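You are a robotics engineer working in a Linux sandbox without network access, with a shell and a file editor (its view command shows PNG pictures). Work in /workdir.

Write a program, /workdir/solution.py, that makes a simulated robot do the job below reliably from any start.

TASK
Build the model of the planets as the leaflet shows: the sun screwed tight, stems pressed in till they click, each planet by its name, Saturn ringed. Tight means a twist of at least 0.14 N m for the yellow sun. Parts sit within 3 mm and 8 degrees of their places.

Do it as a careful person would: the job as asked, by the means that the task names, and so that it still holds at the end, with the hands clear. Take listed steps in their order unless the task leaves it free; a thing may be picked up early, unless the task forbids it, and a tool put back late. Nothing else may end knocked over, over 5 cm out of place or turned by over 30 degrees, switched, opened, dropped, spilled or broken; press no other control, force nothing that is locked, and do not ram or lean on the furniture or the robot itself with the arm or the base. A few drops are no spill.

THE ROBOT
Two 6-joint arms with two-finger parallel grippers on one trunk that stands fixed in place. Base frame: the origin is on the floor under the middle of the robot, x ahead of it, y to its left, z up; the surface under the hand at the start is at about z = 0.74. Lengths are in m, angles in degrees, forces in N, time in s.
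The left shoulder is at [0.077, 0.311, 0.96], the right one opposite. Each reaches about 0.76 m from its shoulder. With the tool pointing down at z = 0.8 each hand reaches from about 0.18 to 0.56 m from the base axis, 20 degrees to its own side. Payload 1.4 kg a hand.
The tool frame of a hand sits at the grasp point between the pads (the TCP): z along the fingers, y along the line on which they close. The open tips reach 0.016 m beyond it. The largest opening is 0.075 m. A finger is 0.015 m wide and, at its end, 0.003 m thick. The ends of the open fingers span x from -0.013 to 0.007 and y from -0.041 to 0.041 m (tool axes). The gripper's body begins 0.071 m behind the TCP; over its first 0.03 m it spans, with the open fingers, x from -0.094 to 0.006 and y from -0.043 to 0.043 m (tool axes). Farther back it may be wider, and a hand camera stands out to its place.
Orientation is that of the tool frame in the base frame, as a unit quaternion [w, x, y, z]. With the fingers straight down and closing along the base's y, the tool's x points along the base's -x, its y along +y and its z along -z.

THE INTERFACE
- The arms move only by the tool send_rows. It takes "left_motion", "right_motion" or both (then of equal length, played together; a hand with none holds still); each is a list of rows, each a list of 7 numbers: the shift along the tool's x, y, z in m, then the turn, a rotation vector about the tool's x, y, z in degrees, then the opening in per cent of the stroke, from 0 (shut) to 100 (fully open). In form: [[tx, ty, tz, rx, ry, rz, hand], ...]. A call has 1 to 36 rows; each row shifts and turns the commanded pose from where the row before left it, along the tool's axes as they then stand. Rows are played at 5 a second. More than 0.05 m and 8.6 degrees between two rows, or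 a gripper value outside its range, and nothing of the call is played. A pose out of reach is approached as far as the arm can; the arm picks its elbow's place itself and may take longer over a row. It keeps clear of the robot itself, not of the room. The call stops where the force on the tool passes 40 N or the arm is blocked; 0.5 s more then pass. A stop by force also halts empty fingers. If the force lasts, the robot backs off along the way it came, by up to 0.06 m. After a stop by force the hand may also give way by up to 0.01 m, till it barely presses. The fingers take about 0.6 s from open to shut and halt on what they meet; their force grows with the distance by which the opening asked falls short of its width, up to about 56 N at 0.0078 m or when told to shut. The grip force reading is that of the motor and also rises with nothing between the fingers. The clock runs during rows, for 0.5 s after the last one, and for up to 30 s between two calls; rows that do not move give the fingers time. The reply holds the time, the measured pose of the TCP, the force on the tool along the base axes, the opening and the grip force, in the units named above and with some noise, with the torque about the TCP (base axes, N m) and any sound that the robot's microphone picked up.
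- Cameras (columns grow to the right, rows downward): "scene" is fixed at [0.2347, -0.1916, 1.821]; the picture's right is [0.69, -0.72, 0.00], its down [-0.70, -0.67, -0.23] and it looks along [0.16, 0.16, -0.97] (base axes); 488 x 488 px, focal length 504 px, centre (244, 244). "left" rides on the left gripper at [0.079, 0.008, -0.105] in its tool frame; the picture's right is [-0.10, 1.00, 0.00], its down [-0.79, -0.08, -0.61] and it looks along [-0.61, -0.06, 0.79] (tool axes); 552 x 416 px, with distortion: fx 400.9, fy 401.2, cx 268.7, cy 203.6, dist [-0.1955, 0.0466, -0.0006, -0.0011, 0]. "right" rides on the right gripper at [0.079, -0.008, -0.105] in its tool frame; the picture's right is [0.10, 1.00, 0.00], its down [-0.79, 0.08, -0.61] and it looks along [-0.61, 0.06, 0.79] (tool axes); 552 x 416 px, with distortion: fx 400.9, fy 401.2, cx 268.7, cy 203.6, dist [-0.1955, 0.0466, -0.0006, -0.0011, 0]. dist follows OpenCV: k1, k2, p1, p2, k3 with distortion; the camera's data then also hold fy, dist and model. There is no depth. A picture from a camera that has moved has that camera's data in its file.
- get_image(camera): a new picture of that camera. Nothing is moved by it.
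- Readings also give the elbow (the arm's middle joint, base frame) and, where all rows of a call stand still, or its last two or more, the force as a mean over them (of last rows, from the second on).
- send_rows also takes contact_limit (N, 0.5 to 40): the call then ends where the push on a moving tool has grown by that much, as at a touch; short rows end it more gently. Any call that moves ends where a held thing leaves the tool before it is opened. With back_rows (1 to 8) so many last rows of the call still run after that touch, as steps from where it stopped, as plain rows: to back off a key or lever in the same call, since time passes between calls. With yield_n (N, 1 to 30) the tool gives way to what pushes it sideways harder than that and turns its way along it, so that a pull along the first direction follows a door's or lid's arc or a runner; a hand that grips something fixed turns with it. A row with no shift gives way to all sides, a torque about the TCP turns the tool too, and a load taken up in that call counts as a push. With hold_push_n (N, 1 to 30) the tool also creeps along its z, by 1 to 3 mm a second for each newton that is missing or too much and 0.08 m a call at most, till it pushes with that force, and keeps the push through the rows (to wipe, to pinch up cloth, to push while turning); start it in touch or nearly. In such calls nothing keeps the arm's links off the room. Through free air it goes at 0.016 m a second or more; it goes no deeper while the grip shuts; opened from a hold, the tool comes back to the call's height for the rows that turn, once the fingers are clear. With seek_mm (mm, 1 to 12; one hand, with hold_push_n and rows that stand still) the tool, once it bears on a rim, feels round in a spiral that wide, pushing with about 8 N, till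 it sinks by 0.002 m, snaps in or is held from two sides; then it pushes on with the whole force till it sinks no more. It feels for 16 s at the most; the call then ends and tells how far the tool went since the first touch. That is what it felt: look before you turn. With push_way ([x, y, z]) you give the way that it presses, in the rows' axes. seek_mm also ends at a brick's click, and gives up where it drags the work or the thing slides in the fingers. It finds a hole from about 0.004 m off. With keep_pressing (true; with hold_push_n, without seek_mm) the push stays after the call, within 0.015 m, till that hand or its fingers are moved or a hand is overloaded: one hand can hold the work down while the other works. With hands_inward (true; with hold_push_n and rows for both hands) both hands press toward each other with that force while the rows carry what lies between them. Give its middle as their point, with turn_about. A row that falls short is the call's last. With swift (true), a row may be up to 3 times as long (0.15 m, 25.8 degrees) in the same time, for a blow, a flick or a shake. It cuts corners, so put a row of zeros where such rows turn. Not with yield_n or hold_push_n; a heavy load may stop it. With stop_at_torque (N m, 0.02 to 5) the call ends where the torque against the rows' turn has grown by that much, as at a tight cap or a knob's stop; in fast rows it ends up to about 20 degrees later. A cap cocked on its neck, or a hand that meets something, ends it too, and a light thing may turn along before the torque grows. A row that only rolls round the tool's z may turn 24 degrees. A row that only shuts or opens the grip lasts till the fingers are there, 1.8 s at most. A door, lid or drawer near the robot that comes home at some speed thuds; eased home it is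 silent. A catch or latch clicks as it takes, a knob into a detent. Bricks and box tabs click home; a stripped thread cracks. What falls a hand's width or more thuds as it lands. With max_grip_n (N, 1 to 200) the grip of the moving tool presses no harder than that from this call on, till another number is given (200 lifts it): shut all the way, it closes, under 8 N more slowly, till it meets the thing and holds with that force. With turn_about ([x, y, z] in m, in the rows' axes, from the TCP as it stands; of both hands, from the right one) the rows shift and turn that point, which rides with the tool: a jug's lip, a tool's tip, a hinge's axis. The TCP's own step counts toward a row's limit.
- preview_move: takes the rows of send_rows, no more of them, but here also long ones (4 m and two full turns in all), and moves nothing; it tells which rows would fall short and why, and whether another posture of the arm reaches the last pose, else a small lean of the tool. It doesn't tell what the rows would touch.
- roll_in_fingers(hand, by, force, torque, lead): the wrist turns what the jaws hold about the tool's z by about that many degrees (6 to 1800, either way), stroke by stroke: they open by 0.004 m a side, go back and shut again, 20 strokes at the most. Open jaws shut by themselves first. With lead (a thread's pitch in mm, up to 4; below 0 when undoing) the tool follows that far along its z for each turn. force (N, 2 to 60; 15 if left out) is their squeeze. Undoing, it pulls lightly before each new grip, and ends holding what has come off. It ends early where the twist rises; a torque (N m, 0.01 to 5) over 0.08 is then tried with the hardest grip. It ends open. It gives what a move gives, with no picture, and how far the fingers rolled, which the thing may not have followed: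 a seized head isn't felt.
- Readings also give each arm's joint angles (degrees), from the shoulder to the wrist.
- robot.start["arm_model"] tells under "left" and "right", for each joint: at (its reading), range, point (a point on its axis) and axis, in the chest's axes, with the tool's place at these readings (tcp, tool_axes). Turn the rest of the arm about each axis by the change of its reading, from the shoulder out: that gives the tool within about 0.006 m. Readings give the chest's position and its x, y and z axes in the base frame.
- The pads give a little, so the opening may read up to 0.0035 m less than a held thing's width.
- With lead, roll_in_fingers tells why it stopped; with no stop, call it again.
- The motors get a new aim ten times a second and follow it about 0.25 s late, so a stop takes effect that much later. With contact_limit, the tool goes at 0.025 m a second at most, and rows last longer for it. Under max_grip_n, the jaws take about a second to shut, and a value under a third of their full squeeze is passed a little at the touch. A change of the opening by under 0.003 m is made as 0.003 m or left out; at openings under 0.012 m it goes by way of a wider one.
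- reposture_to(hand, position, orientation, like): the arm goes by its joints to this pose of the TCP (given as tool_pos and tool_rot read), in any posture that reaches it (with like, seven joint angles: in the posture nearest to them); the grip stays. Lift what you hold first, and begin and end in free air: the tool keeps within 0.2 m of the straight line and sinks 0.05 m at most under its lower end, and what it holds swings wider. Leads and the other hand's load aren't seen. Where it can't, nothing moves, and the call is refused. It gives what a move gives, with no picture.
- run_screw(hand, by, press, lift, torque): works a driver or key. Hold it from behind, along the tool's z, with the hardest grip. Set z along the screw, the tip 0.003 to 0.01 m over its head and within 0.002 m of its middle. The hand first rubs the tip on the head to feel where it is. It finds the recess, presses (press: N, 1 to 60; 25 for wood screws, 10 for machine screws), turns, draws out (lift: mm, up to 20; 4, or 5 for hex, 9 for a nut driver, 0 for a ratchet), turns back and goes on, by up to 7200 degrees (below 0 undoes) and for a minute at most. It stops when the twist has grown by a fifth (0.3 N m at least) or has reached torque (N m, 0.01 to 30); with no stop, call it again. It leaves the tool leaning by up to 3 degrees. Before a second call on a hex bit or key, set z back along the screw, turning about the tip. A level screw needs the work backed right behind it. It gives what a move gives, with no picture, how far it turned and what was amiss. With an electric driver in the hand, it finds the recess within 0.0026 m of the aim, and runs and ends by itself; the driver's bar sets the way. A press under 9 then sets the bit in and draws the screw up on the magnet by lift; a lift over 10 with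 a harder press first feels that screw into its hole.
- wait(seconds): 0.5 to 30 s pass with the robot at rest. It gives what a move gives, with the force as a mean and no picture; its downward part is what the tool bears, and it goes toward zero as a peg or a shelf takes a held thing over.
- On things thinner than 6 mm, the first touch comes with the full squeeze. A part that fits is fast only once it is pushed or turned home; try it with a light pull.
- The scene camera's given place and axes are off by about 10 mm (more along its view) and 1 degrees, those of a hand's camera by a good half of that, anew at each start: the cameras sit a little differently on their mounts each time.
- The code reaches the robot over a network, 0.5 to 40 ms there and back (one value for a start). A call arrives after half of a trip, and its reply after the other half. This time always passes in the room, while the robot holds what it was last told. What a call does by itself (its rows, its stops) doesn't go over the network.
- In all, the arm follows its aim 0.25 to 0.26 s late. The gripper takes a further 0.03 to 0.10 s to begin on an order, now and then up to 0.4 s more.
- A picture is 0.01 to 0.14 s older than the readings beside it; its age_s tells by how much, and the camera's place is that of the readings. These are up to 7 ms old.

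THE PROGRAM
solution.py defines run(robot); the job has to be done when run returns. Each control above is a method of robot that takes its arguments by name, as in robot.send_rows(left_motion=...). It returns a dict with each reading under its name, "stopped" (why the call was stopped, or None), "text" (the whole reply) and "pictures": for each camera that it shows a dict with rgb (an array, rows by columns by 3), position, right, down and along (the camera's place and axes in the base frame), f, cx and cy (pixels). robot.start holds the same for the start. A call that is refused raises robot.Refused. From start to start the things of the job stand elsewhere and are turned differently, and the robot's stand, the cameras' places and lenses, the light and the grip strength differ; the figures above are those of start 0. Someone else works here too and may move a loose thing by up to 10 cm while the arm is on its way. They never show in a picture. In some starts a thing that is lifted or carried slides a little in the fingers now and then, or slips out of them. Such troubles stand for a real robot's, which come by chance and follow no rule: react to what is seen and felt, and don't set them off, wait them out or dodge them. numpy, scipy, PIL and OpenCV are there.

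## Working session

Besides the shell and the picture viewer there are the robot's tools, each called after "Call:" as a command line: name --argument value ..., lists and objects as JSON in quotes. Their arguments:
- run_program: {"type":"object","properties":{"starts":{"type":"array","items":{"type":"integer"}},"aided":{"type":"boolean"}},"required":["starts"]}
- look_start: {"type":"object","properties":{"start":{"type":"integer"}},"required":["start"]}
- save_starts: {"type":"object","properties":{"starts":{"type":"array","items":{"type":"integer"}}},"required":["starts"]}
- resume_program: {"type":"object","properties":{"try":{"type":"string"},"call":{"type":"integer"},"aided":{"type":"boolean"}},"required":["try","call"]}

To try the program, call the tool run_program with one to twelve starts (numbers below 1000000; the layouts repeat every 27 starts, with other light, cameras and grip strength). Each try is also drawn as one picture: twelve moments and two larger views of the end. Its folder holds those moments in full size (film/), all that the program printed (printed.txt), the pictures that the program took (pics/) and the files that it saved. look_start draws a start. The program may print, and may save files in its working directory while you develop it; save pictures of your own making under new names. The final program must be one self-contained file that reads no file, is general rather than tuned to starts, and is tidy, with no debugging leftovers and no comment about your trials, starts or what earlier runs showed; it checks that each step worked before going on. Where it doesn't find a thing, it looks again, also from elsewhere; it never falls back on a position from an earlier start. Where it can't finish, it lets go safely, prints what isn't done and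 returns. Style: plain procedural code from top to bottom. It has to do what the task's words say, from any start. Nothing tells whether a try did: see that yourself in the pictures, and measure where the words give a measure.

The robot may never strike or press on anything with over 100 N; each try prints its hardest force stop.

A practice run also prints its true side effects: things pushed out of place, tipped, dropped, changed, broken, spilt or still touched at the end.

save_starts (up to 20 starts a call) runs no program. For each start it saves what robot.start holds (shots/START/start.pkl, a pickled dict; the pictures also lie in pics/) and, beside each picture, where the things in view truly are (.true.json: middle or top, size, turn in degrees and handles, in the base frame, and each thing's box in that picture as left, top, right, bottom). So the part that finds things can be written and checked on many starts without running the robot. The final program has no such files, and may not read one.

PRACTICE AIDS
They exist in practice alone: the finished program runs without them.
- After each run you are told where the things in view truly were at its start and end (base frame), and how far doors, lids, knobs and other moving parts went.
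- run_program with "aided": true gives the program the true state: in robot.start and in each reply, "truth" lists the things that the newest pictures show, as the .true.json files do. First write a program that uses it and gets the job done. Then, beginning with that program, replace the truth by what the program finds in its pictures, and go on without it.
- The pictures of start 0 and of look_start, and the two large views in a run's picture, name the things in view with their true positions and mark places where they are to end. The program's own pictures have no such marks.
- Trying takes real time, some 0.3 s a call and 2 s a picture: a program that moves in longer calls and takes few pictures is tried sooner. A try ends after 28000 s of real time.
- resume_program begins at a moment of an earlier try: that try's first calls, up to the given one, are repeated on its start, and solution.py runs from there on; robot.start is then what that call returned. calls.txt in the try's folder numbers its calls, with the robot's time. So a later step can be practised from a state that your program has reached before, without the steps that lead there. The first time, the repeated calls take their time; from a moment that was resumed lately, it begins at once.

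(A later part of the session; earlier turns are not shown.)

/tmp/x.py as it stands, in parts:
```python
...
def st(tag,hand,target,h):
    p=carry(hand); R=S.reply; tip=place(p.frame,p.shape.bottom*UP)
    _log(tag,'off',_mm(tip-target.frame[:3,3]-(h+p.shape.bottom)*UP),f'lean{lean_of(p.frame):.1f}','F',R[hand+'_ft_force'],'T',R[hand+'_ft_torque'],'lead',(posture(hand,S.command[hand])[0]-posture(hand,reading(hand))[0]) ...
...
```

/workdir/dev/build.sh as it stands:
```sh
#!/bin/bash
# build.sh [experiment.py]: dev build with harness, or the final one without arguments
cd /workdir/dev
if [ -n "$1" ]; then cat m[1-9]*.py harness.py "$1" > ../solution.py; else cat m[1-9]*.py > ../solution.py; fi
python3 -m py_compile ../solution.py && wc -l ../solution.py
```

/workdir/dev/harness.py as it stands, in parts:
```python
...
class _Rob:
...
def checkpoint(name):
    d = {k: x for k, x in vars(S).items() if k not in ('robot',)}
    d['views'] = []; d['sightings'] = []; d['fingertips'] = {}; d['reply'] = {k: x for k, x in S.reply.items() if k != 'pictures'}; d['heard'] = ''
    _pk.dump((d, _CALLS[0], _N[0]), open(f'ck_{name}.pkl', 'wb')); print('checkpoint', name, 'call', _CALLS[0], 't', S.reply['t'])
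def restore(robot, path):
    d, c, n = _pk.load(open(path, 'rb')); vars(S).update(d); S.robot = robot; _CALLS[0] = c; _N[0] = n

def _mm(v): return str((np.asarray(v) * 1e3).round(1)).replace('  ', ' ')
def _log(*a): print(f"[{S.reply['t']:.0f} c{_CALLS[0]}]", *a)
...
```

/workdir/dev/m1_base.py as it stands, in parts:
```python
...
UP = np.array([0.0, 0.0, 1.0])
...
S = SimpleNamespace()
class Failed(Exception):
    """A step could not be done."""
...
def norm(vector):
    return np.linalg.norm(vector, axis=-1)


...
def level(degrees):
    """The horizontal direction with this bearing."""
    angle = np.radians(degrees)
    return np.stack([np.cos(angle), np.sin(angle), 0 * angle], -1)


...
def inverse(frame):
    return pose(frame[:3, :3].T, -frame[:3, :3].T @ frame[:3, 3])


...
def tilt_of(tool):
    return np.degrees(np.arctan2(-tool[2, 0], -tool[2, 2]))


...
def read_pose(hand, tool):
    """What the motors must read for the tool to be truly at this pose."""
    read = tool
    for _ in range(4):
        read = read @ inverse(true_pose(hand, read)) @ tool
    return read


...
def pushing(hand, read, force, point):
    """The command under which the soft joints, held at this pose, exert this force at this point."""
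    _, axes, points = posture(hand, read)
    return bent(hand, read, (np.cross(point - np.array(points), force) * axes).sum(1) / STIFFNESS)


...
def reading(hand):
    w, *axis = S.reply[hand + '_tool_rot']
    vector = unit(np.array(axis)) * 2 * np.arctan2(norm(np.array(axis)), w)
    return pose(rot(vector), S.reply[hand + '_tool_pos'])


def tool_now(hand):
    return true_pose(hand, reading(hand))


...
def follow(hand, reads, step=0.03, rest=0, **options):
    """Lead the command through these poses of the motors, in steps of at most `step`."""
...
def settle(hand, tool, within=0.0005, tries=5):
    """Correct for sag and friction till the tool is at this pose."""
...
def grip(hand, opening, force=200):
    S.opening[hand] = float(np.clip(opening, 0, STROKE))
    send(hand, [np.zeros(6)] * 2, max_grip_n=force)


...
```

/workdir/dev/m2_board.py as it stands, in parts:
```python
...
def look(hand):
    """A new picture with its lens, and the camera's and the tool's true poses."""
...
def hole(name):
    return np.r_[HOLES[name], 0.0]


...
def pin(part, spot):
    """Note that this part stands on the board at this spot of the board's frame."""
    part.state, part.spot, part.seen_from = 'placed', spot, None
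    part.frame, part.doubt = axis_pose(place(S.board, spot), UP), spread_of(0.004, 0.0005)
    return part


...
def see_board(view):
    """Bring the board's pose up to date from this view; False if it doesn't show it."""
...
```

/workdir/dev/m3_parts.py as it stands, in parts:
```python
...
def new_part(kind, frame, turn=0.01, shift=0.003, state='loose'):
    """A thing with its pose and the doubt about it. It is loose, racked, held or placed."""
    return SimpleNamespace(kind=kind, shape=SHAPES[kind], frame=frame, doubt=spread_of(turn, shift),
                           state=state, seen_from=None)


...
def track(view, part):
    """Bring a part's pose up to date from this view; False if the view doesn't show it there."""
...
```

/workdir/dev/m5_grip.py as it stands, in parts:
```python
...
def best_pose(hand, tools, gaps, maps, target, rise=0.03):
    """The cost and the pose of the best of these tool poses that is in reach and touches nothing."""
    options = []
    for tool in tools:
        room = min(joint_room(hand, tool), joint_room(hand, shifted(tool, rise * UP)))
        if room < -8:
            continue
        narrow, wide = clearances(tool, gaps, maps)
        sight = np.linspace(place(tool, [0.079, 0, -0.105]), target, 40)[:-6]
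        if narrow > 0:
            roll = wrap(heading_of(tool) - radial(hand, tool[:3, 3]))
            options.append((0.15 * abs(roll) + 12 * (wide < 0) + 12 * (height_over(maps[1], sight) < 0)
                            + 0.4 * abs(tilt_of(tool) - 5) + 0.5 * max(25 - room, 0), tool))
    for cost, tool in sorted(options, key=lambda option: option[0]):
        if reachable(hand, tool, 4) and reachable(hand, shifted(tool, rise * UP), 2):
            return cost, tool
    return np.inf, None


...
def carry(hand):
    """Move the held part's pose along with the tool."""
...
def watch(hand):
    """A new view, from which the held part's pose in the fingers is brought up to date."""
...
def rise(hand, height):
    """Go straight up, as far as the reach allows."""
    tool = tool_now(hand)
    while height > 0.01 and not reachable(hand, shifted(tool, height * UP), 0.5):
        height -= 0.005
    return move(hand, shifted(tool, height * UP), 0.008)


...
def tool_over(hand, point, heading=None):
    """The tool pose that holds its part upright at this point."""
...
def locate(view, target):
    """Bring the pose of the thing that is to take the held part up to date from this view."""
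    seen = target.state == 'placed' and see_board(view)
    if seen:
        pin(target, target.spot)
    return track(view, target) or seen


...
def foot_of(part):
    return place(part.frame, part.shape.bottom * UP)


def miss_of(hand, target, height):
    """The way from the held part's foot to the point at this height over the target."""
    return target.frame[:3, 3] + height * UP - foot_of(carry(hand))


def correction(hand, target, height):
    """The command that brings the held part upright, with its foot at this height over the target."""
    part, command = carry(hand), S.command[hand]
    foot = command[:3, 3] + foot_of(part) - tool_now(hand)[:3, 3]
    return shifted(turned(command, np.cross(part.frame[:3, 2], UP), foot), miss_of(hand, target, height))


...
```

```bash
cd /workdir/dev; cat m6_drag.py m8_begin.py harness.py xlib.py x6.py x8.py off.py
```

```text
# ------------------------------------------------- drawing the board into reach

TRAIL = 0.24


def board_points(posts, yaws, points):
    """Where these points of the board lie for each place of its post and each yaw."""
    along, across = level(yaws)[..., None, :2], level(yaws + 90)[..., None, :2]
    return posts[..., None, :] + (points[:, :1] - POST[0]) * along + points[:, 1:2] * across


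def awkwardness(posts, yaws):
    """How badly the holes and the post lie for the two hands."""
    spots = board_points(posts, yaws, np.array(list(HOLES.values()) + [POST[:2]]))
    left, right = [norm(spots - shoulder(hand)[:2]) for hand in HANDS]
    excess = np.concatenate([left[..., :-1] - 0.50, right[..., :-1] - 0.51, 3 * (left[..., -1:] - 0.45),
                             2 * (0.24 - spots[..., 0]), 0.24 - left, 0.24 - right], -1)
    return 100 * norm(np.maximum(excess, 0))


def plan_drag():
    """The next stroke of the best two-legged way for the post, behind which the board
    trails; None where no way is worth it."""
    heights = ground()
    for part in S.parts:
        if part.state != 'placed':
            heights[cells_of(place(part.frame, part.shape.skin))] = CLUTTER_TOP
    free = np.float32(ndimage.distance_transform_edt(heights < TABLE + 0.002) * CELL)
    sides = np.linspace(-1, 1, 25)
    edge = BOARD_HALF * np.vstack([np.c_[sides, side + 0 * sides] for side in (-1, 1)]
                                  + [np.c_[side + 0 * sides, sides][::2] for side in (-1, 1)])
    post, yaw = place(S.board, POST)[:2], bearing(S.board[:3, 0])
    start_room = free[cells_of(board_points(post, np.array(yaw), edge))].min()
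    random, mean, spread = np.random.default_rng(0), np.zeros((2, 2)), 0.12
    for _ in range(4):
        legs = mean + spread * random.normal(size=(1500, 2, 2))
        legs[0] = mean
        posts, yaws, cost = np.tile(post, (len(legs), 1)), np.full(len(legs), yaw), 8 * norm(legs).sum(1)
        for step in np.repeat(np.moveaxis(legs, 1, 0) / 12, 12, 0):
            yaws = yaws - np.degrees((step * level(yaws + 90)[:, :2]).sum(1) / TRAIL)
            posts = posts + step
            room = free[cells_of(board_points(posts, yaws, edge))].min(1)
            cost += 60 * np.maximum(min(start_room + 0.005, 0.02) - room, 0) + 20 * (room < min(start_room, 0.004))
        cost += awkwardness(posts, yaws)
        mean, spread = legs[cost.argmin()], spread / 2.5
    if cost.min() > awkwardness(post, np.array(yaw)) - 2:
        return None
    stroke = mean[0] if norm(mean[0]) > 0.025 else mean.sum(0)
    return np.r_[stroke * min(1, 0.09 / norm(stroke)), 0]


def drag_post(stroke):
    """Take the post and move it by this stroke."""
    post, held = S.placed['post'], np.array([PAD_MIDDLE, 0, 0.011])
    point, maps = place(post.frame, 0.019 * UP), room_maps(post)
    plans = []
    for hand in HANDS:
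        for tilt in range(0, 56, 5):
            tools = [tool for tool in all_round(hand, point, tilt, held)[7:-7]
                     if joint_room(hand, shifted(tool, 1.2 * stroke)) > 5
                     and clearances(shifted(tool, stroke), [0.014], maps)[0] > 0]
            cost, tool = best_pose(hand, tools, (0.014, 0.04), maps, point)
            plans.append((cost + 8 * (hand != S.hand), hand, tool))
    _, hand, tool = min(plans, key=lambda plan: plan[0])
    if tool is None:
        raise Failed('the board lies out of reach')
    use(hand)
    S.hand = hand
    if come_to(hand, post, tool, 0.04, (0.04, 0.015)):
        grip(hand, 0, 25)
        goal = tool_now(hand)[:3, 3] + stroke
        nudge(hand, stroke, 0.008)
        for _ in range(2):
            nudge(hand, np.clip(goal - tool_now(hand)[:3, 3], -0.025, 0.025), 0.008)
        relax(hand)
        moved = (tool_now(hand)[:3, 3] - goal + stroke) * [1, 1, 0]
        turn = -(moved @ S.board[:3, 1]) / TRAIL
        set_board(shifted(turned(S.board, turn * UP, point), moved))
        grip(hand, 0.04)
    rise(hand, 0.04)
    S.opening[hand] = STROKE
    chart(find_board(hand))


def bring_board_near():
    for _ in range(8):
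        stroke = plan_drag()
        if stroke is None:
            return
        drag_post(stroke)


# -------------------------------------------------------------------- the job

def begin(robot):
    S.robot, S.reply, S.heard = robot, robot.start, ''
    S.command = {hand: reading(hand) for hand in HANDS}
    S.opening = {hand: STROKE for hand in HANDS}
    S.held = {hand: None for hand in HANDS}
    S.errors = {hand: np.zeros(len(ERROR_SPREAD)) for hand in HANDS}
    S.mount, S.cast = {}, {}
    for hand in HANDS:
        picture = robot.start['pictures'][hand]
        u, _, v = np.linalg.svd(np.array([picture['right'], picture['down'], picture['along']]).T)
        S.mount[hand] = inverse(reading(hand)) @ pose(u @ v, picture['position'])
    S.views, S.sightings, S.fingertips, S.epoch = [], [], {}, 0
    S.board, S.tray = flat_pose(0.46, 0.07, 0), None
    S.parts, S.placed = [], {}
    S.bare, S.low = np.zeros(GRID.shape[:2], bool), np.zeros(GRID.shape[:2], bool)
    S.clear_height, S.hand = 0.865, 'left'


def take_stock():
    """Calibrate the hands, find the board and the parts, and map the table."""
    views = {}
    for hand in ('right', 'left'):
        calibrate(hand)
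        views[hand] = list(survey(hand))
        S.views += views[hand]
        if hand == 'right':
            park(hand)
    S.placed['post'] = pin(new_part('post', np.eye(4)), POST)
    S.parts.append(S.placed['post'])
    close = find_tray(views['left'])
    for kind in ['sun', 'ring']:
        adopt(close, kind) or adopt(views['left'], kind)
    for kind in ROWS:
        for _ in range(4 - sum(part.kind == kind for part in S.parts)):
            adopt(close + views['left'], kind)
    for kind in HOLES:
        adopt(views['right'], kind)
    for view in S.views + close:
        chart(view)
    S.views.clear()


import pickle as _pk, time as _tm
np.set_printoptions(precision=4, suppress=True, linewidth=200)
_look = look
_N = [0]
def look(hand):
    import sys
    v = _look(hand); _N[0] += 1; v.n = _N[0]
    f = sys._getframe(1); who = []
    while f and len(who) < 3 and f.f_code.co_name != 'run': who.append(f.f_code.co_name); f = f.f_back
    v.who = '<'.join(who)
    d = {k: x for k, x in vars(v).items() if k not in ('rgb', 'bright', 'blue', 'root', 'grain', 'tints')}
    d['rgb8'] = _RAW[0]; d['board'] = S.board; d['t'] = S.reply['t']; d['truth'] = _RAW[1]; d['call'] = _CALLS[0]
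    d['extra'] = {k: getattr(S, k) for k in ('parts', 'held', 'placed', 'tray', 'cast', 'errors', 'mount') if hasattr(S, k)}
    _pk.dump(d, open(f'v{v.n:03d}.pkl', 'wb'))
    return v
_RAW = [None, None]; _CALLS = [0]
class _Rob:
    def __init__(s, r): s.r = r; s.start = r.start; s.Refused = r.Refused
    def __getattr__(s, k):
        f = getattr(s.r, k)
        def g(**a):
            o = f(**a); _CALLS[0] += 1
            if k == 'get_image': _RAW[0] = o['pictures'][a['camera']]['rgb']
            _RAW[1] = o.get('truth', _RAW[1])
            return o
        return g
def checkpoint(name):
    d = {k: x for k, x in vars(S).items() if k not in ('robot',)}
    d['views'] = []; d['sightings'] = []; d['fingertips'] = {}; d['reply'] = {k: x for k, x in S.reply.items() if k != 'pictures'}; d['heard'] = ''
    _pk.dump((d, _CALLS[0], _N[0]), open(f'ck_{name}.pkl', 'wb')); print('checkpoint', name, 'call', _CALLS[0], 't', S.reply['t'])
def restore(robot, path):
    d, c, n = _pk.load(open(path, 'rb')); vars(S).update(d); S.robot = robot; _CALLS[0] = c; _N[0] = n

def _mm(v): return str((np.asarray(v) * 1e3).round(1)).replace('  ', ' ')
def _log(*a): print(f"[{S.reply['t']:.0f} c{_CALLS[0]}]", *a)
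_track = track
def track(view, part):
    import sys
    f0 = part.frame; r = _track(view, part)
    if sys._getframe(1).f_code.co_name not in ('spot', 'racked_stems', 'hole_is_empty'):
        d = view.tool[:3, :3].T @ (part.frame[:3, 3] - f0[:3, 3])
        _log(f"v{view.n} {part.kind}/{part.state} {'ok' if r else 'FAIL'} q{part.quality:.2f} s{part.in_sight:.2f} at{_mm(part.frame[:3, 3])} d{_mm(d)} lean{lean_of(part.frame):.1f} intool{_mm(place(inverse(view.tool), part.frame[:3, 3]))}")
    return r
_send = send
def send(hand, rows, **o):
    r = _send(hand, rows, **o)
    if not r or set(o) - {'contact_limit'} or 'ound' in S.reply['text'][-300:]:
        R = S.reply; t = R['text']
        _log(hand[0], {k: v for k, v in o.items() if k != 'push_way'}, 'stop:', R['stopped'], 'F', R[hand + '_ft_force'], 'gap', R[hand + '_finger_gap'], 'tool', _mm(tool_now(hand)[:3, 3]), f"tilt{tilt_of(tool_now(hand)):.1f}", 'cmd-read', _mm(S.command[hand][:3, 3] - reading(hand)[:3, 3]), [k + ':' + str(v) for k, v in R.items() if k not in ('text', 'pictures', 't', 'stopped', 'truth') and not k.startswith(('left', 'right', 'chest'))])
    return r
_travel = travel
def travel(hand, tool, *a):
    import sys
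    _travel(hand, tool, *a)
    if sys._getframe(1).f_code.co_name not in ('views_of', 'park'): _log('travel', hand[0], _mm(tool[:3, 3]), f"head{heading_of(tool):.0f} tilt{tilt_of(tool):.0f} room{joint_room(hand, reading(hand)):.0f}")
def inventory():
    _log('board', _mm(S.board[:3, 3]), round(bearing(S.board[:3, 0]), 1), 'parts', ' '.join(f"{p.kind}{(middle_of(p) * 1e3).round().astype(int)}" for p in S.parts))
def fixup():
    S.parts=[p for p in S.parts if not (p.kind in STEM_BODY and p.state=='racked') and p.kind!='post']
    S.placed['post']=pin(new_part('post',np.eye(4)),POST); S.parts.append(S.placed['post'])
    S.tray=flat_pose(.55,.3593,-2.185,RACK_TOP)
    for k,i in [('long',0),('long',1),('long',2),('long',3),('short',1),('short',2),('short',3)]:
        p=new_part(k,rack_hole(k,i),0.02,0.002,'racked'); p.slot=k,i; S.parts.append(p)
def take1(part,seat,without,force):
    hand,tool=plan_transfer(part,seat,without)
    use(hand)
    ok=come_to(hand,part,tool,gaps_for(part)[1],(0.05,0.02)); _log('come',ok)
    ok=ok and close_on(hand,part,force); _log('close',ok,gap_now(hand))
    rise(hand,0.04); watch(hand)
    return hand
def st(tag,hand,target,h):
    p=carry(hand); R=S.reply; tip=place(p.frame,p.shape.bottom*UP)
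    _log(tag,'off',_mm(tip-target.frame[:3,3]-(h+p.shape.bottom)*UP),f'lean{lean_of(p.frame):.1f}','F',R[hand+'_ft_force'],'T',R[hand+'_ft_torque'],'lead',(posture(hand,S.command[hand])[0]-posture(hand,reading(hand))[0]).round(1),R['stopped'] or '',[l for l in R['text'].split('\n') if not l.startswith(('left','right','chest','t:'))])
def servo(hand,target,h,height,n=5,tol=0.0006):
    for k in range(n):
        locate(watch(hand),target); p=carry(hand)
        miss=target.frame[:3,3]+(h+height+p.shape.bottom)*UP-place(p.frame,p.shape.bottom*UP)
        st('servo',hand,target,h)
        if norm(miss[:2])<tol and abs(miss[2])<0.001: return
        settle(hand,shifted(tool_now(hand),miss),0.0004)
def ramp(hand,target,h,forces,base=None):
    base=S.command[hand] if base is None else base; p=carry(hand); tip=place(p.frame,p.shape.bottom*UP)-tool_now(hand)[:3,3]
    for f in forces:
        follow(hand,[pushing(hand,base,-f*UP,base[:3,3]+tip)],0.003); st(f'push{f}',hand,target,h)
    return base
def sunstate(hand,tag):
    v=look(hand); see_board(v); s=new_part('sun',axis_pose(place(S.board,POST+0.057*UP),UP),0.01,0.003); track(v,s)
    _log(tag,'sun in board',_mm(place(inverse(S.board),s.frame[:3,3])-POST),'board',_mm(S.board[:3,3]),round(bearing(S.board[:3,0]),1),'head',round(heading_of(tool_now(hand))),'tool',_mm(tool_now(hand)[:3,3]-s.frame[:3,3]))
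    return s
def run(robot):
    restore(_Rob(robot),'/workdir/runs/018_start3/ck_end.pkl')
    hand='left'; post=S.placed['post']; c=place(S.board,POST+0.058*UP); r0=radial(hand,c)
    def at(roll): return tool_pose(c,r0+roll,0,[PAD_MIDDLE,0,0.004])
    roll=-90
    for k in range(8):
        follow(hand,[read_pose(hand,at(r)) for r in np.linspace(roll,105,1+int((105-roll)/6.5))],rest=1); settle(hand,at(105),0.001,3)
        s=sunstate(hand,f'stroke{k}'); c=place(S.board,POST+(s.frame[2,3]-S.board[2,3])*UP)
        checkpoint(f's{k}')
        grip(hand,0,6); offs=inverse(reading(hand))@S.command[hand]; bias=S.command[hand][:3,3]-read_pose(hand,at(105))[:3,3]; T=[]
        n=7 if s.frame[2,3]-S.board[2,3]>0.0562 else 21
        for seg in range(n):
            follow(hand,[shifted(read_pose(hand,at(105-210/n*(seg+r))),bias-0.002*UP) for r in np.linspace(0,1,6)[1:]][::1 if n==7 else 2])
            R=S.reply; T.append(f"{R[hand+'_ft_torque'][2]:.2f}/{posture(hand,S.command[hand])[0][5]-posture(hand,reading(hand))[0][5]:.1f}")
            x=[l for l in R['text'].split('\n') if not l.startswith(('left','right','chest','t:'))]
            if x: _log(x)
        _log('T',' '.join(T),'grip',S.reply[hand+'_gripper_force'],gap_now(hand)); roll=-105
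        last=S.reply[hand+'_ft_torque'][2]
        grip(hand,0.072)
        if last>0.17: break
    sunstate(hand,'end'); checkpoint('end')
def try_fit(hand,target,rim,err):
    part=S.held[hand]; h=-part.shape.bottom+rim
    def s(tag): st(tag,hand,target,h)
    real=target.spot.copy(); pin(target,real+err)
    def loc():
        v=watch(hand); see_board(v); pin(target,target.spot)
    global locate
    keep=locate; locate=lambda v,t:(see_board(v),pin(t,t.spot))[0]
    line_up(hand,target,(rim+0.016,rim+0.007,rim+0.0025,rim-0.001)); locate=keep; pin(target,real)
    loc(); s('touch'); base=S.command[hand]
    push(hand,base,2.5); s('push2.5')
    for sway in (0.7,1.3,2.0):
        if miss_of(hand,target,rim)[2]>0.002: break
        push(hand,base,2.5,sway); loc(); s(f'sway{sway}')
    if miss_of(hand,target,rim)[2]<0.002: _log('NOT IN'); push(hand,base,0); return False
    S.heard=''
    for f in (6,10,14,18,22,26,30):
        b=shifted(base,-min(miss_of(hand,target,rim)[2],0.008)*UP); push(hand,b,f); s(f'push{f}')
        if 'click' in S.heard: break
    loc(); s('pressed'); push(hand,b,0); s('relaxed')
    return True
def run(robot):
    restore(_Rob(robot),'/workdir/runs/019_start3/ck_end.pkl')
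    sun=[p for p in S.parts if p.kind=='sun'][0]; pin(sun,POST+0.0556*UP); rise('left',0.06)
    for name,err in zip(ROWS['long'][:3],([0,0,0],[0.002,0,0],[0,0.002,0])):
        stem=[p for p in S.parts if p.kind=='long' and p.state=='racked'][0]
        target=pin(new_part('hole',np.eye(4)),hole(name))
        hand=take1(stem,target.frame[:3,3],[],200)
        bring(hand,target,0); checkpoint(name+'_over')
        if not try_fit(hand,target,0,np.array(err)): break
        S.held[hand]=None; grip(hand,0.03); pin(stem,hole(name)); S.placed[name]=stem; rise(hand,0.04); v=look(hand); see_board(v); track(v,stem)
        checkpoint(name)
# offline helper: exec all modules, load views
import glob,pickle,json,os,sys,time
for f in sorted(glob.glob('/workdir/dev/m[1-9]*.py')): exec(compile(open(f).read(),f,'exec'))
np.set_printoptions(precision=4,suppress=True,linewidth=200)
class _Fake:
    def get_image(s,camera): return {'pictures':{camera:s.p}}
def load_ck(run,name='cal'):
    d,c,n=pickle.load(open(f'/workdir/runs/{run}/ck_{name}.pkl','rb')); vars(S).update(d)
def load(run,n,reaim=True):
    d=pickle.load(open(f'/workdir/runs/{run}/v{n:03d}.pkl','rb'))
    S.robot=_Fake(); S.robot.p=dict(rgb=d['rgb8'],f=d['focal'][0],fy=d['focal'][1],cx=d['centre'][0]+.5,cy=d['centre'][1]+.5,dist=d['dist'])
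    h=d['hand']; old=getattr(S,'reply',None)
    v=rotvec(d['read'][:3,:3]) if np.trace(d['read'][:3,:3])>-0.99 else cv2.Rodrigues(d['read'][:3,:3])[0].ravel(); a=norm(v)
    S.reply={h+'_tool_rot':[np.cos(a/2),*(np.sin(a/2)*v/a)],h+'_tool_pos':d['read'][:3,3],h+'_finger_gap':d['gap']}
    view=look(h); view.read=d['read']
    if reaim: aim(view)
    else: view.tool,view.camera=d['tool'],d['camera']
    view.d=d; view.n=n
    return view
def count(run): return len(glob.glob(f'/workdir/runs/{run}/v*.pkl'))
def canvas(view,z=2): return cv2.resize(view.d['rgb8'][...,::-1].copy(),None,fx=z,fy=z,interpolation=cv2.INTER_CUBIC)
def dots(im,view,pts,col=(0,0,255),z=2,r=1):
    for p in project(view,np.asarray(pts).reshape(-1,3)): cv2.circle(im,tuple(int(v) for v in ((p+.5)*z-.5)*16),r*12,col,-1,cv2.LINE_AA,4)
def sheet(ims,cols,path='/workdir/tmp/a.png',flip=True):
    ims=[i[::-1,::-1] if flip else i for i in ims]
    while len(ims)%cols: ims.append(np.zeros_like(ims[0]))
    cv2.imwrite(path,np.vstack([np.hstack(ims[i:i+cols]) for i in range(0,len(ims),cols)]))
def truth(start):
    th={}
    for f in glob.glob(f'/workdir/shots/{start%27}/pics/*.true.json'):
        for t in json.load(open(f))['things']: th[(t['name'],tuple(t['centre']))]=t
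    return list(th.values())
RUNS=['009_start3','009_start14','010_start5','010_start16','010_start20','010_start26','010_start13']

def load_old(run):
    "checkpoints made with the older gauge: lift by 4 mm; returns all views"
    load_ck(run)
    for h in HANDS: S.errors[h][8]+=0.004
    S.board=flattened(S.board); S.cast={}; S.parts=[]; S.tray=None
    S.bare,S.low=np.zeros(GRID.shape[:2],bool),np.zeros(GRID.shape[:2],bool)
    vs=[load(run,n) for n in range(1,count(run)+1)]
    for h in HANDS: learn_cast(h,[v for v in vs if v.hand==h][1:9])
    return vs
def showmap(H):
    im=cv2.applyColorMap(np.uint8(np.clip((H-0.738)/0.06,0,1)**.6*255),cv2.COLORMAP_TURBO); return im[::-1,::-1].copy()
```

```bash
cd /workdir; ls runs runs/021_start3 | head -80; ls start0/pics; cat runs/021_start3/printed.txt | cut -c1-260
```

```text
runs:
003_start1
004_start0
005_start0
006_start0
007_start12
007_start13
007_start3
007_start8
008_start12
009_start14
009_start3
010_start13
010_start16
010_start20
010_start26
010_start5
011_start3
012_start3
013_start3
014_start3
015_start3
016_start3
017_start3
018_start3
019_start3
020_start3
021_start3

runs/021_start3:
calls.txt
ck_Mars_over.pkl
ck_Venus.pkl
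ck_Venus_over.pkl
film
film.png
pics
printed.txt
solution.py
v090.pkl
v091.pkl
v092.pkl
v093.pkl
v094.pkl
v095.pkl
v096.pkl
v097.pkl
v098.pkl
v099.pkl
v100.pkl
v101.pkl
v102.pkl
v103.pkl
v104.pkl
v105.pkl
v106.pkl
v107.pkl
v108.pkl
v109.pkl
v110.pkl
v111.pkl
v112.pkl
000_left.json
000_left.png
000_right.json
000_right.png
000_scene.json
000_scene.png
[675 c443] travel l [442.6 392.4 861.7] head14 tilt5 room30
[675 c444] v90 long/racked ok q0.85 s1.00 at[445.9 394.7 757.1] d[-0.  1.5 -0.1] lean1.0 intool[ 7.  4.7 107.3]
[677 c446] v91 long/racked ok q0.80 s1.00 at[445.3 395.1 758.5] d[ 0.4 0.5 -1.4] lean1.0 intool[ 3.4 2.5 74.2]
[682 c452] come True
[683 c453] l {'max_grip_n': 200} stop: None F [-1.1, -0.6, -0.2] gap 0.0108 tool [442.3 393.4 814.9] tilt4.9 cmd-read [ 1.2 -0.5 3. ] []
[684 c454] close True 0.0108
[685 c456] v92 long/held ok q0.78 s0.51 at[442.4 394.6 792.8] d[-0.1 -0.5 -0.9] lean1.4 intool[ 1.4 0. 55.6]
[691 c458] travel l [393.4 107.9 861.5] head-30 tilt5 room31
checkpoint Venus_over call 458 t 691.0
[691 c459] v93 long/held ok q0.80 s0.49 at[396.4 106.8 806.2] d[-0.3 -0.1 0. ] lean0.1 intool[ 1.1 -0.1 55.6]
[693 c461] v94 long/held ok q0.85 s0.48 at[397.8 102. 786.2] d[-0.1 -0.  0.1] lean0.3 intool[ 1. -0.1 55.8]
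[694 c463] v95 long/held ok q0.70 s0.50 at[395.1 102.8 777. ] d[-0.1 -0.1 0.2] lean0.5 intool[ 1. -0.2 56. ]
[695 c465] v96 long/held ok q0.72 s0.50 at[396.7 101.6 774.6] d[-0.1 -0.1 0.1] lean0.5 intool[ 0.9 -0.3 56. ]
[696 c467] v97 long/held ok q0.65 s0.50 at[395.1 102.7 770.6] d[-0. 0. -0.] lean0.2 intool[ 0.8 -0.3 56. ]
[696 c467] touch off [-1.7 -1.5 -0.7] lean0.2 F [2.3, -1.9, 1.1] T [-0.01, -0.04, -0.05] lead [ 0.2  0.2  0.8 -0.8  0.2  0.2]  []
[698 c468] push2.5 off [-1.6 -1.4 -0.9] lean0.1 F [0.5, 0.0, 3.1] T [-0.06, -0.06, -0.03] lead [ 0.1  0.9  1.1 -1.1  0.1  0.2]  []
[705 c470] v98 long/held ok q0.68 s0.50 at[396.2 103.5 770.4] d[-0.1 -0.1 0. ] lean0.1 intool[ 0.8 -0.4 56. ]
[705 c470] sway0.7 off [-1.6 -1.5 -0.7] lean0.1 F [0.2, -0.5, 3.2] T [-0.01, -0.07, 0.07] lead [ 0.2  1.   1.  -1.  -0.1  0. ]  []
[713 c472] v99 long/held ok q0.75 s0.50 at[396.5 104. 765.8] d[-0. -0.  0.1] lean0.4 intool[ 0.7 -0.4 56.1]
[713 c472] sway1.3 off [-0.6 -0. -5.9] lean0.4 F [0.0, -0.5, 0.9] T [0.03, 0.07, 0.03] lead [ 0.1  0.7  0.4  0.  -0.5  0. ]  []
[714 c473] push6 off [ -0.2  0.2 -10.1] lean0.4 F [1.2, -0.8, 5.5] T [0.02, -0.01, 0.01] lead [ 0.2  1.7  1.1 -0.9 -0.4  0.1]  []
[716 c474] push10 off [ -0.5  0.2 -10.6] lean0.4 F [-1.9, 1.0, 9.7] T [-0.02, -0.09, -0.04] lead [ 0.1  2.8  1.9 -2.1 -0.4  0.1]  []
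[717 c475] push14 off [ -0.2  0.9 -10.8] lean0.4 F [0.2, -0.4, 14.2] T [0.04, -0.14, -0.01] lead [ 0.2  3.8  2.5 -2.8 -0.3  0.1]  []
[718 c476] push18 off [ -0.4  0.4 -12.1] lean0.5 F [-0.8, -0.2, 17.2] T [-0.18, 0.01, 0.05] lead [ 0.   4.7  3.  -3.3 -0.3  0.1]  ['heard: snap']
[719 c477] push22 off [ -0.4  0.5 -12.4] lean0.5 F [-1.1, 0.4, 20.5] T [-0.16, 0.03, 0.05] lead [ 0.   5.7  3.5 -4.  -0.3  0.1]  []
[720 c478] push26 off [ -0.6  1.2 -12.9] lean0.5 F [1.2, -1.1, 25.8] T [-0.1, -0.14, -0.01] lead [ 0.1  6.7  4.  -4.7 -0.1  0.1]  []
[721 c479] push30 off [ -2.1  2.7 -14.1] lean0.7 F [0.2, -0.6, 27.7] T [-0.11, -0.19, 0.0] lead [ 0.2  7.7  4.2 -5.4 -0.1  0.1]  []
[721 c480] v100 long/held ok q0.74 s0.50 at[395. 106.6 757.5] d[ 0. -0.1 0. ] lean0.7 intool[ 0.8 -0.5 56.2]
[721 c480] pressed off [ 0.5 -0.2 -10.9] lean0.7 F [0.2, -0.6, 27.7] T [-0.11, -0.19, 0.0] lead [ 0.2  7.7  4.2 -5.4 -0.1  0.1]  []
[724 c481] relaxed off [ 2.6 -3.8 -7.6] lean0.4 F [1.8, -1.4, -1.0] T [-0.01, 0.04, -0.06] lead [ 0.   0.3  0.4 -0.  -0.6  0.1]  []
[726 c482] l {'max_grip_n': 200} stop: None F [1.8, -1.9, 0.0] gap 0.0297 tool [392.7 105.7 816.6] tilt5.4 cmd-read [-3. -0.2 -2.8] []
[727 c484] v101 long/placed ok q0.81 s1.00 at[396.9 104.2 761.5] d[ 0.2 -0.1 0.1] lean0.1 intool[-0.  0.6 90.5]
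checkpoint Venus call 484 t 727.3
[734 c487] travel l [487.6 390.8 861.7] head12 tilt5 room22
[734 c488] v102 long/racked ok q0.83 s1.00 at[492.2 392.8 757.4] d[-1.2 1. -0.3] lean1.1 intool[ 2.1  2.1 102.8]
[736 c491] v103 long/racked ok q0.83 s1.00 at[491.2 393.4 755.4] d[1. 0.8 1.9] lean1.1 intool[ 3.9 1.5 76.5]
[741 c497] come True
[742 c498] l {'max_grip_n': 200} stop: None F [-0.2, 1.1, -0.8] gap 0.0106 tool [488.1 392.1 810.5] tilt4.9 cmd-read [1.5 1.7 4.4] []
[743 c499] close True 0.0106
[744 c501] v104 long/held ok q0.71 s0.48 at[491.7 394.5 795.4] d[-0.2 -0.4 -2.3] lean1.6 intool[ 1.4 0.2 52.8]
[750 c503] travel l [430.6 66.1 859.3] head-32 tilt6 room24
checkpoint Mars_over call 503 t 750.3
[750 c504] v105 long/held ok q0.76 s0.47 at[431.5 64.2 802.9] d[-0.1 -0.1 -0.2] lean0.3 intool[ 1.3 0. 52.5]
[752 c506] v106 long/held ok q0.82 s0.47 at[436.6 56.2 790.4] d[-0.1 -0. -0.1] lean0.6 intool[ 1.2 -0. 52.4]
[754 c508] v107 long/held ok q0.82 s0.47 at[433.9 59.3 777.7] d[ 0. -0. -0.1] lean0.2 intool[ 1.2 -0. 52.3]
[755 c510] v108 long/held ok q0.77 s0.46 at[433.5 60.4 773.7] d[ 0. -0. -0.1] lean0.2 intool[ 1.2 -0. 52.2]
[756 c512] v109 long/held ok q0.77 s0.46 at[434.2 61.3 772.5] d[ 0. -0.1 -0.2] lean0.3 intool[ 1.2 -0.1 52.1]
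[756 c512] touch off [-0.3 -2.1 0.6] lean0.3 F [-1.4, 0.6, -0.4] T [-0.02, 0.08, 0.03] lead [-0.   0.7  0.2 -0.5  0.2 -0.1]  []
[757 c513] push2.5 off [ 0.8 -2.6 -1.6] lean0.2 F [1.1, -1.2, 2.9] T [-0.04, -0.06, 0.03] lead [-0.1  1.6 -0.2  0.1  0.1 -0.1]  []
[765 c515] v110 long/held ok q0.79 s0.46 at[435.4 61.5 770.5] d[ 0.  0. -0.2] lean0.4 intool[ 1.3 -0.1 51.9]
[765 c515] sway0.7 off [ 1. -2.5 -1. ] lean0.4 F [-2.7, 1.7, 1.2] T [-0.03, -0.03, 0.0] lead [ 0.2  1.4  0.1 -0.2  0.4  0.1]  []
[773 c517] v111 long/held ok q0.79 s0.46 at[434.8 60.6 770.5] d[ 0. -0.1 -0.1] lean0.5 intool[ 1.3 -0.2 51.8]
[773 c517] sway1.3 off [ 0.7 -3.2 -1.1] lean0.5 F [-3.4, 1.2, 2.1] T [0.05, -0.03, -0.02] lead [ 0.   1.6 -0.2  0.   0.4 -0. ]  []
[781 c519] v112 long/held ok q0.66 s0.46 at[433.8 60. 770.6] d[ 0.1 -0. -0.1] lean0.8 intool[ 1.4 -0.2 51.7]
[781 c519] sway2.0 off [-0.5 -3.5 -1. ] lean0.8 F [-0.4, 0.7, 2.2] T [-0.05, 0.03, 0.01] lead [ 0.1  1.4  0.2 -0.4  0.8  0.3]  []
[781 c519] NOT IN
```

View /workdir/start0/pics/000_scene.png

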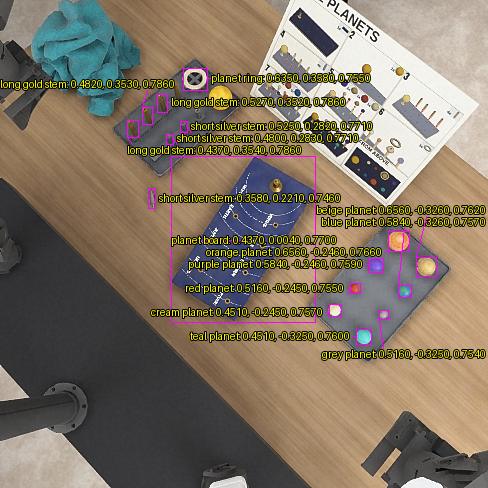

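```bash
cd /workdir/dev; cp -r /workdir/dev /workdir/tmp/dev_bak1; python3 - <<'E'
s=open('m5_grip.py').read()
i=s.index('def correction(hand, target, height):')
s=s[:i]+'''def note_ease(hand):
    """Note how far the command leads the tool as it sinks through free air."""
    S.ease[hand] = S.command[hand] @ inverse(reading(hand))


def at_ease(hand):
    """The command under which the tool stays where it is and presses on nothing."""
    return S.ease[hand] @ reading(hand)


def aimed(hand, target, height, offset=0):
    """The tool pose that holds the part upright, with its foot at this height over the target."""
    return tool_over(hand, target.frame[:3, 3] + (height - S.held[hand].shape.bottom) * UP + offset)


def sight(hand, target):
    """Measure the held part and its target in a new view."""
    if not locate(watch(hand), target):
        raise Failed(f'the place for the {S.held[hand].kind} part is not in sight')


def line_up(hand, target, height, offset=0):
    """Centre the held part's foot at this height over the target, by what the camera shows."""
    for _ in range(4):
        sight(hand, target)
        miss = miss_of(hand, target, height) + offset
        if norm(miss[:2]) < 0.0007 and abs(miss[2]) < 0.0012:
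            return
        settle(hand, aimed(hand, target, height, offset), 0.0005)


def sink_in(hand, target, rim, depth, offset):
    """Let the foot down with a light touch and steer it; True once it is so deep under the rim."""
    for step in range(10):
        miss = miss_of(hand, target, rim)
        sink = at_ease(hand)[2, 3] - 0.003 - S.command[hand][2, 3]
        nudge(hand, np.r_[0.6 * (miss + offset)[:2], max(sink, -0.002)], rest=1)
        if step % 3 == 2 or miss_of(hand, target, rim)[2] > depth:
            sight(hand, target)
            if miss_of(hand, target, rim)[2] > depth:
                return True
    return False


def insert(hand, target, rim, depth):
    """Bring the held part's foot from above to at least this depth under the rim of its seat."""
    for height in (0.018, 0.006):
        sight(hand, target)
        tool = aimed(hand, target, rim + height)
        follow(hand, [read_pose(hand, tool) @ inverse(reading(hand)) @ S.command[hand]], 0.005, rest=1)
    note_ease(hand)
    offsets = [0 * UP] * 2 + list(0.0013 * level(np.arange(0, 360, 90))) + list(0.0024 * level(np.arange(45, 400, 60)))
    for offset in offsets:
        line_up(hand, target, rim + 0.002, offset)
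        if sink_in(hand, target, rim, depth, offset):
            return
        follow(hand, [at_ease(hand)], rest=1)
        nudge(hand, 0.006 * UP, rest=1)
    raise Failed(f'the {S.held[hand].kind} part did not go into its place')


def push(hand, base, force):
    """From the command `base`, press the held part straight down with this force."""
    foot = base[:3, 3] + foot_of(carry(hand)) - tool_now(hand)[:3, 3]
    return follow(hand, [pushing(hand, base, -force * UP, foot)], 0.006, rest=1)


def press_home(hand):
    """Press the held part down, harder and harder, till it clicks; False if it doesn't."""
    S.heard = ''
    for force in (3, 5, 5):
        base = at_ease(hand)
        push(hand, base, force)
    for force in range(8, 33, 3):
        if clicked() or not push(hand, base, force):
            break
    follow(hand, [base], 0.006, rest=1)
    return clicked()


def clicked():
    return 'snap' in S.heard or 'click' in S.heard


'''
s=s.replace("0.4 * abs(tilt_of(tool) - 5)","0.4 * abs(tilt_of(tool) - 10)")
open('m5_grip.py','w').write(s)
s=open('m8_begin.py').read()
s=s.replace("    S.mount, S.cast = {}, {}\n","    S.mount, S.cast, S.ease = {}, {}, {}\n")
open('m8_begin.py','w').write(s)
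E
cat > x9.py <<'E'
_nudge=nudge
def run(robot):
    restore(_Rob(robot),'/workdir/runs/021_start3/ck_Mars_over.pkl'); S.ease={}
    hand='left'; target=pin(new_part('hole',np.eye(4)),hole('Mars'))
    global nudge
    def nudge(h,shift,*a,**o):
        r=_nudge(h,shift,*a,**o); _log('  nudge',_mm(shift),'off',_mm(-miss_of(h,target,0)),'F',S.reply[h+'_ft_force']); return r
    for k in range(8):
        t0=S.reply['t']; insert(hand,target,0,0.003); _log('IN',k,S.reply['t']-t0)
        if k<7:
            follow(hand,[at_ease(hand)]); rise(hand,0.045); _nudge(hand,np.random.default_rng(k).normal(size=3)*[.004,.004,0])
    global push
    _push=push
    def push(h,b,f):
        r=_push(h,b,f); st(f'push{f}',h,target,0.01); return r
    _log('press',press_home(hand)); st('relaxed',hand,target,0.01); sight(hand,target); st('relaxed',hand,target,0.01)
    stem=S.held[hand]; S.held[hand]=None; grip(hand,0.03); pin(stem,hole('Mars')); S.placed['Mars']=stem; rise(hand,0.04); v=look(hand); see_board(v); track(v,stem)
    checkpoint('Mars')
E
cat xlib.py x9.py > /tmp/x.py; ./build.sh /tmp/x.py
```

```text
1779 ../solution.py
```

Call:
resume_program --try "021_start3" --call 503

```text
start 3: the program ran to its end; ended at 943 s after 275 calls; force stops 0; side effects: none; picture: runs/022_start3/film.png
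truly, at the start (base frame, m): planet board middle [0.515, 0.083, 0.77], turned -84.0 degrees; grey planet middle [0.513, -0.276, 0.754], turned -89.0 degrees; cream planet middle [0.447, -0.197, 0.757], turned -89.0 degrees; blue planet middle [0.581, -0.274, 0.757], turned -89.0 degrees; red planet middle [0.512, -0.196, 0.755], turned -89.0 degrees; orange planet middle [0.652, -0.193, 0.766], turned -89.0 degrees; planet ring middle [0.632, 0.41, 0.755], turned -90.0 degrees; beige planet middle [0.653, -0.273, 0.762], turned -89.0 degrees; teal planet middle [0.448, -0.277, 0.76], turned -89.0 degrees; purple planet middle [0.58, -0.194, 0.759], turned -89.0 degrees; short silver stem middle [0.391, 0.317, 0.749], turned 156.0 degrees; long gold stem middle [0.435, 0.4, 0.786], turned -90.0 degrees; short silver stem middle [0.48, 0.33, 0.771], turned -90.0 degrees; long gold stem middle [0.48, 0.4, 0.786], turned -90.0 degrees; short silver stem middle [0.525, 0.33, 0.771], turned -90.0 degrees; long gold stem middle [0.525, 0.4, 0.786], turned -90.0 degrees
truly, at the end (base frame, m): planet board middle [0.399, 0.041, 0.77], turned -47.0 degrees; grey planet middle [0.513, -0.276, 0.754], turned -89.0 degrees; cream planet middle [0.447, -0.197, 0.757], turned -89.0 degrees; blue planet middle [0.581, -0.274, 0.757], turned -89.0 degrees; red planet middle [0.512, -0.196, 0.755], turned -89.0 degrees; orange planet middle [0.652, -0.193, 0.766], turned -89.0 degrees; planet ring middle [0.632, 0.41, 0.755], turned -90.0 degrees; beige planet middle [0.653, -0.273, 0.762], turned -89.0 degrees; teal planet middle [0.448, -0.277, 0.76], turned -89.0 degrees; purple planet middle [0.58, -0.194, 0.759], turned -89.0 degrees; short silver stem middle [0.39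, 0.317, 0.749], turned 175.0 degrees; long gold stem middle [0.395, 0.112, 0.79], turned -132.0 degrees; short silver stem middle [0.48, 0.33, 0.771], turned -90.0 degrees; long gold stem middle [0.432, 0.072, 0.79], turned -135.0 degrees; long gold stem middle [0.525, 0.4, 0.786], turned -90.0 degrees; short silver stem middle [0.57, 0.33, 0.771], turned -90.0 degrees
n0.3 intool[ 0.3 -0.2 51.3]
[923 c755] v165 hole/placed ok q0.91 s0.67 at[433.5 62.7 761.6] d[-0.1 -0.  0. ] lean0.0 intool[ 3.6 0.2 65. ]
[928 c761]   nudge [-0.8 0.2 -2. ] off [ 1.4 -0.4 3.1] F [2.3, -2.0, -0.1]
[929 c762]   nudge [-0.9 0.2 -2. ] off [-0.4 0.5 -0.3] F [-0.1, -0.2, -1.4]
[930 c763]   nudge [ 0.2 -0.3 -2. ] off [-0.6 -0.6 -0.2] F [-6.9, 4.1, 0.0]
[930 c764] v166 long/held ok q0.77 s0.45 at[432.9 62. 771.4] d[-0. -0. -0.] lean0.2 intool[ 0.3 -0.3 51.3]
[930 c764] v166 hole/placed ok q0.86 s0.29 at[433.4 62.6 761.9] d[-0.1 0. -0. ] lean0.0 intool[ 0.8 0.6 60.8]
[930 c765]   nudge [ 0.3 0.4 -2. ] off [ 0.9 -0.3 -0.9] F [0.6, 0.0, 0.6]
[932 c766]   nudge [-0.5 0.2 -2. ] off [ 0.4 0.3 -2. ] F [1.4, -1.1, 1.2]
[932 c767]   nudge [-0.2 -0.2 -2. ] off [ 0.5 0.8 -4.3] F [1.3, -1.2, 1.0]
[932 c768] v167 long/held ok q0.81 s0.45 at[433.9 63.5 767.6] d[ 0. -0. 0.] lean0.4 intool[ 0.3 -0.3 51.3]
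[932 c768] v167 hole/placed FAIL q0.00 s0.15 at[433.9 63.4 761.7] d[0. 0. 0.] lean0.0 intool[ 0.6 -0.3 57.2]
[932 c768] IN 7 23.799999999999955
[934 c769] push3 off [-0.7 -0.4 -9.4] lean0.2 F [-5.4, 3.0, 2.1] T [0.01, -0.04, -0.01] lead [ 0.1  1.   0.1 -0.6  0.1 -0.1]  []
[935 c770] push5 off [-1.3 -0.6 -9.9] lean0.2 F [-4.8, 2.5, 6.3] T [-0.03, -0.07, 0.01] lead [-0.   2.   0.7 -1.8 -0.1 -0.2]  []
[936 c771] push5 off [-1.2 -0.6 -9.8] lean0.2 F [-4.4, 1.8, 5.9] T [0.01, -0.08, -0.01] lead [ 0.1  2.3  0.3 -1.5  0.1 -0. ]  []
[937 c772] push8 off [ -1.5 -0.8 -10.1] lean0.3 F [3.5, -1.0, 10.4] T [-0.03, -0.02, -0.04] lead [ 0.   3.2  0.7 -2.2  0.  -0. ]  []
[938 c773] push11 off [ -1.4 -0.9 -11.4] lean0.3 F [-0.1, -0.1, 12.7] T [0.07, -0.16, -0.04] lead [-0.   3.9  1.1 -2.7 -0.  -0.1]  ['heard: snap']
[940 c774] press True
[940 c774] relaxed off [ -1.4 -1.4 -10.2] lean0.3 F [-2.8, 2.1, 1.6] T [0.04, -0.1, 0.0] lead [-0.1  0.6 -0.2 -0.5 -0.3 -0.1]  []
[940 c775] v168 long/held ok q0.77 s0.45 at[432.7 61.9 761.5] d[-0.1 0.  0. ] lean0.3 intool[ 0.2 -0.2 51.4]
[940 c775] v168 hole/placed FAIL q0.00 s0.00 at[432.8 62. 762.1] d[0. 0. 0.] lean0.0 intool[ 0.1 -0.1 50.8]
[940 c775] relaxed off [ -0.1 -0. -10.6] lean0.3 F [-2.8, 2.1, 1.6] T [0.04, -0.1, 0.0] lead [-0.1  0.6 -0.2 -0.5 -0.3 -0.1]  []
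[941 c776] l {'max_grip_n': 200} stop: None F [-3.0, 0.9, -0.1] gap 0.0297 tool [430.6 64. 811.6] tilt2.9 cmd-read [ 1.2 -1. -3.1] []
[943 c778] v169 long/placed ok q0.81 s1.00 at[432.5 62.2 762.4] d[ 0.1 -0.2 0.2] lean0.1 intool[-3.4 0.2 84.1]
checkpoint Mars call 778 t 942.7
```

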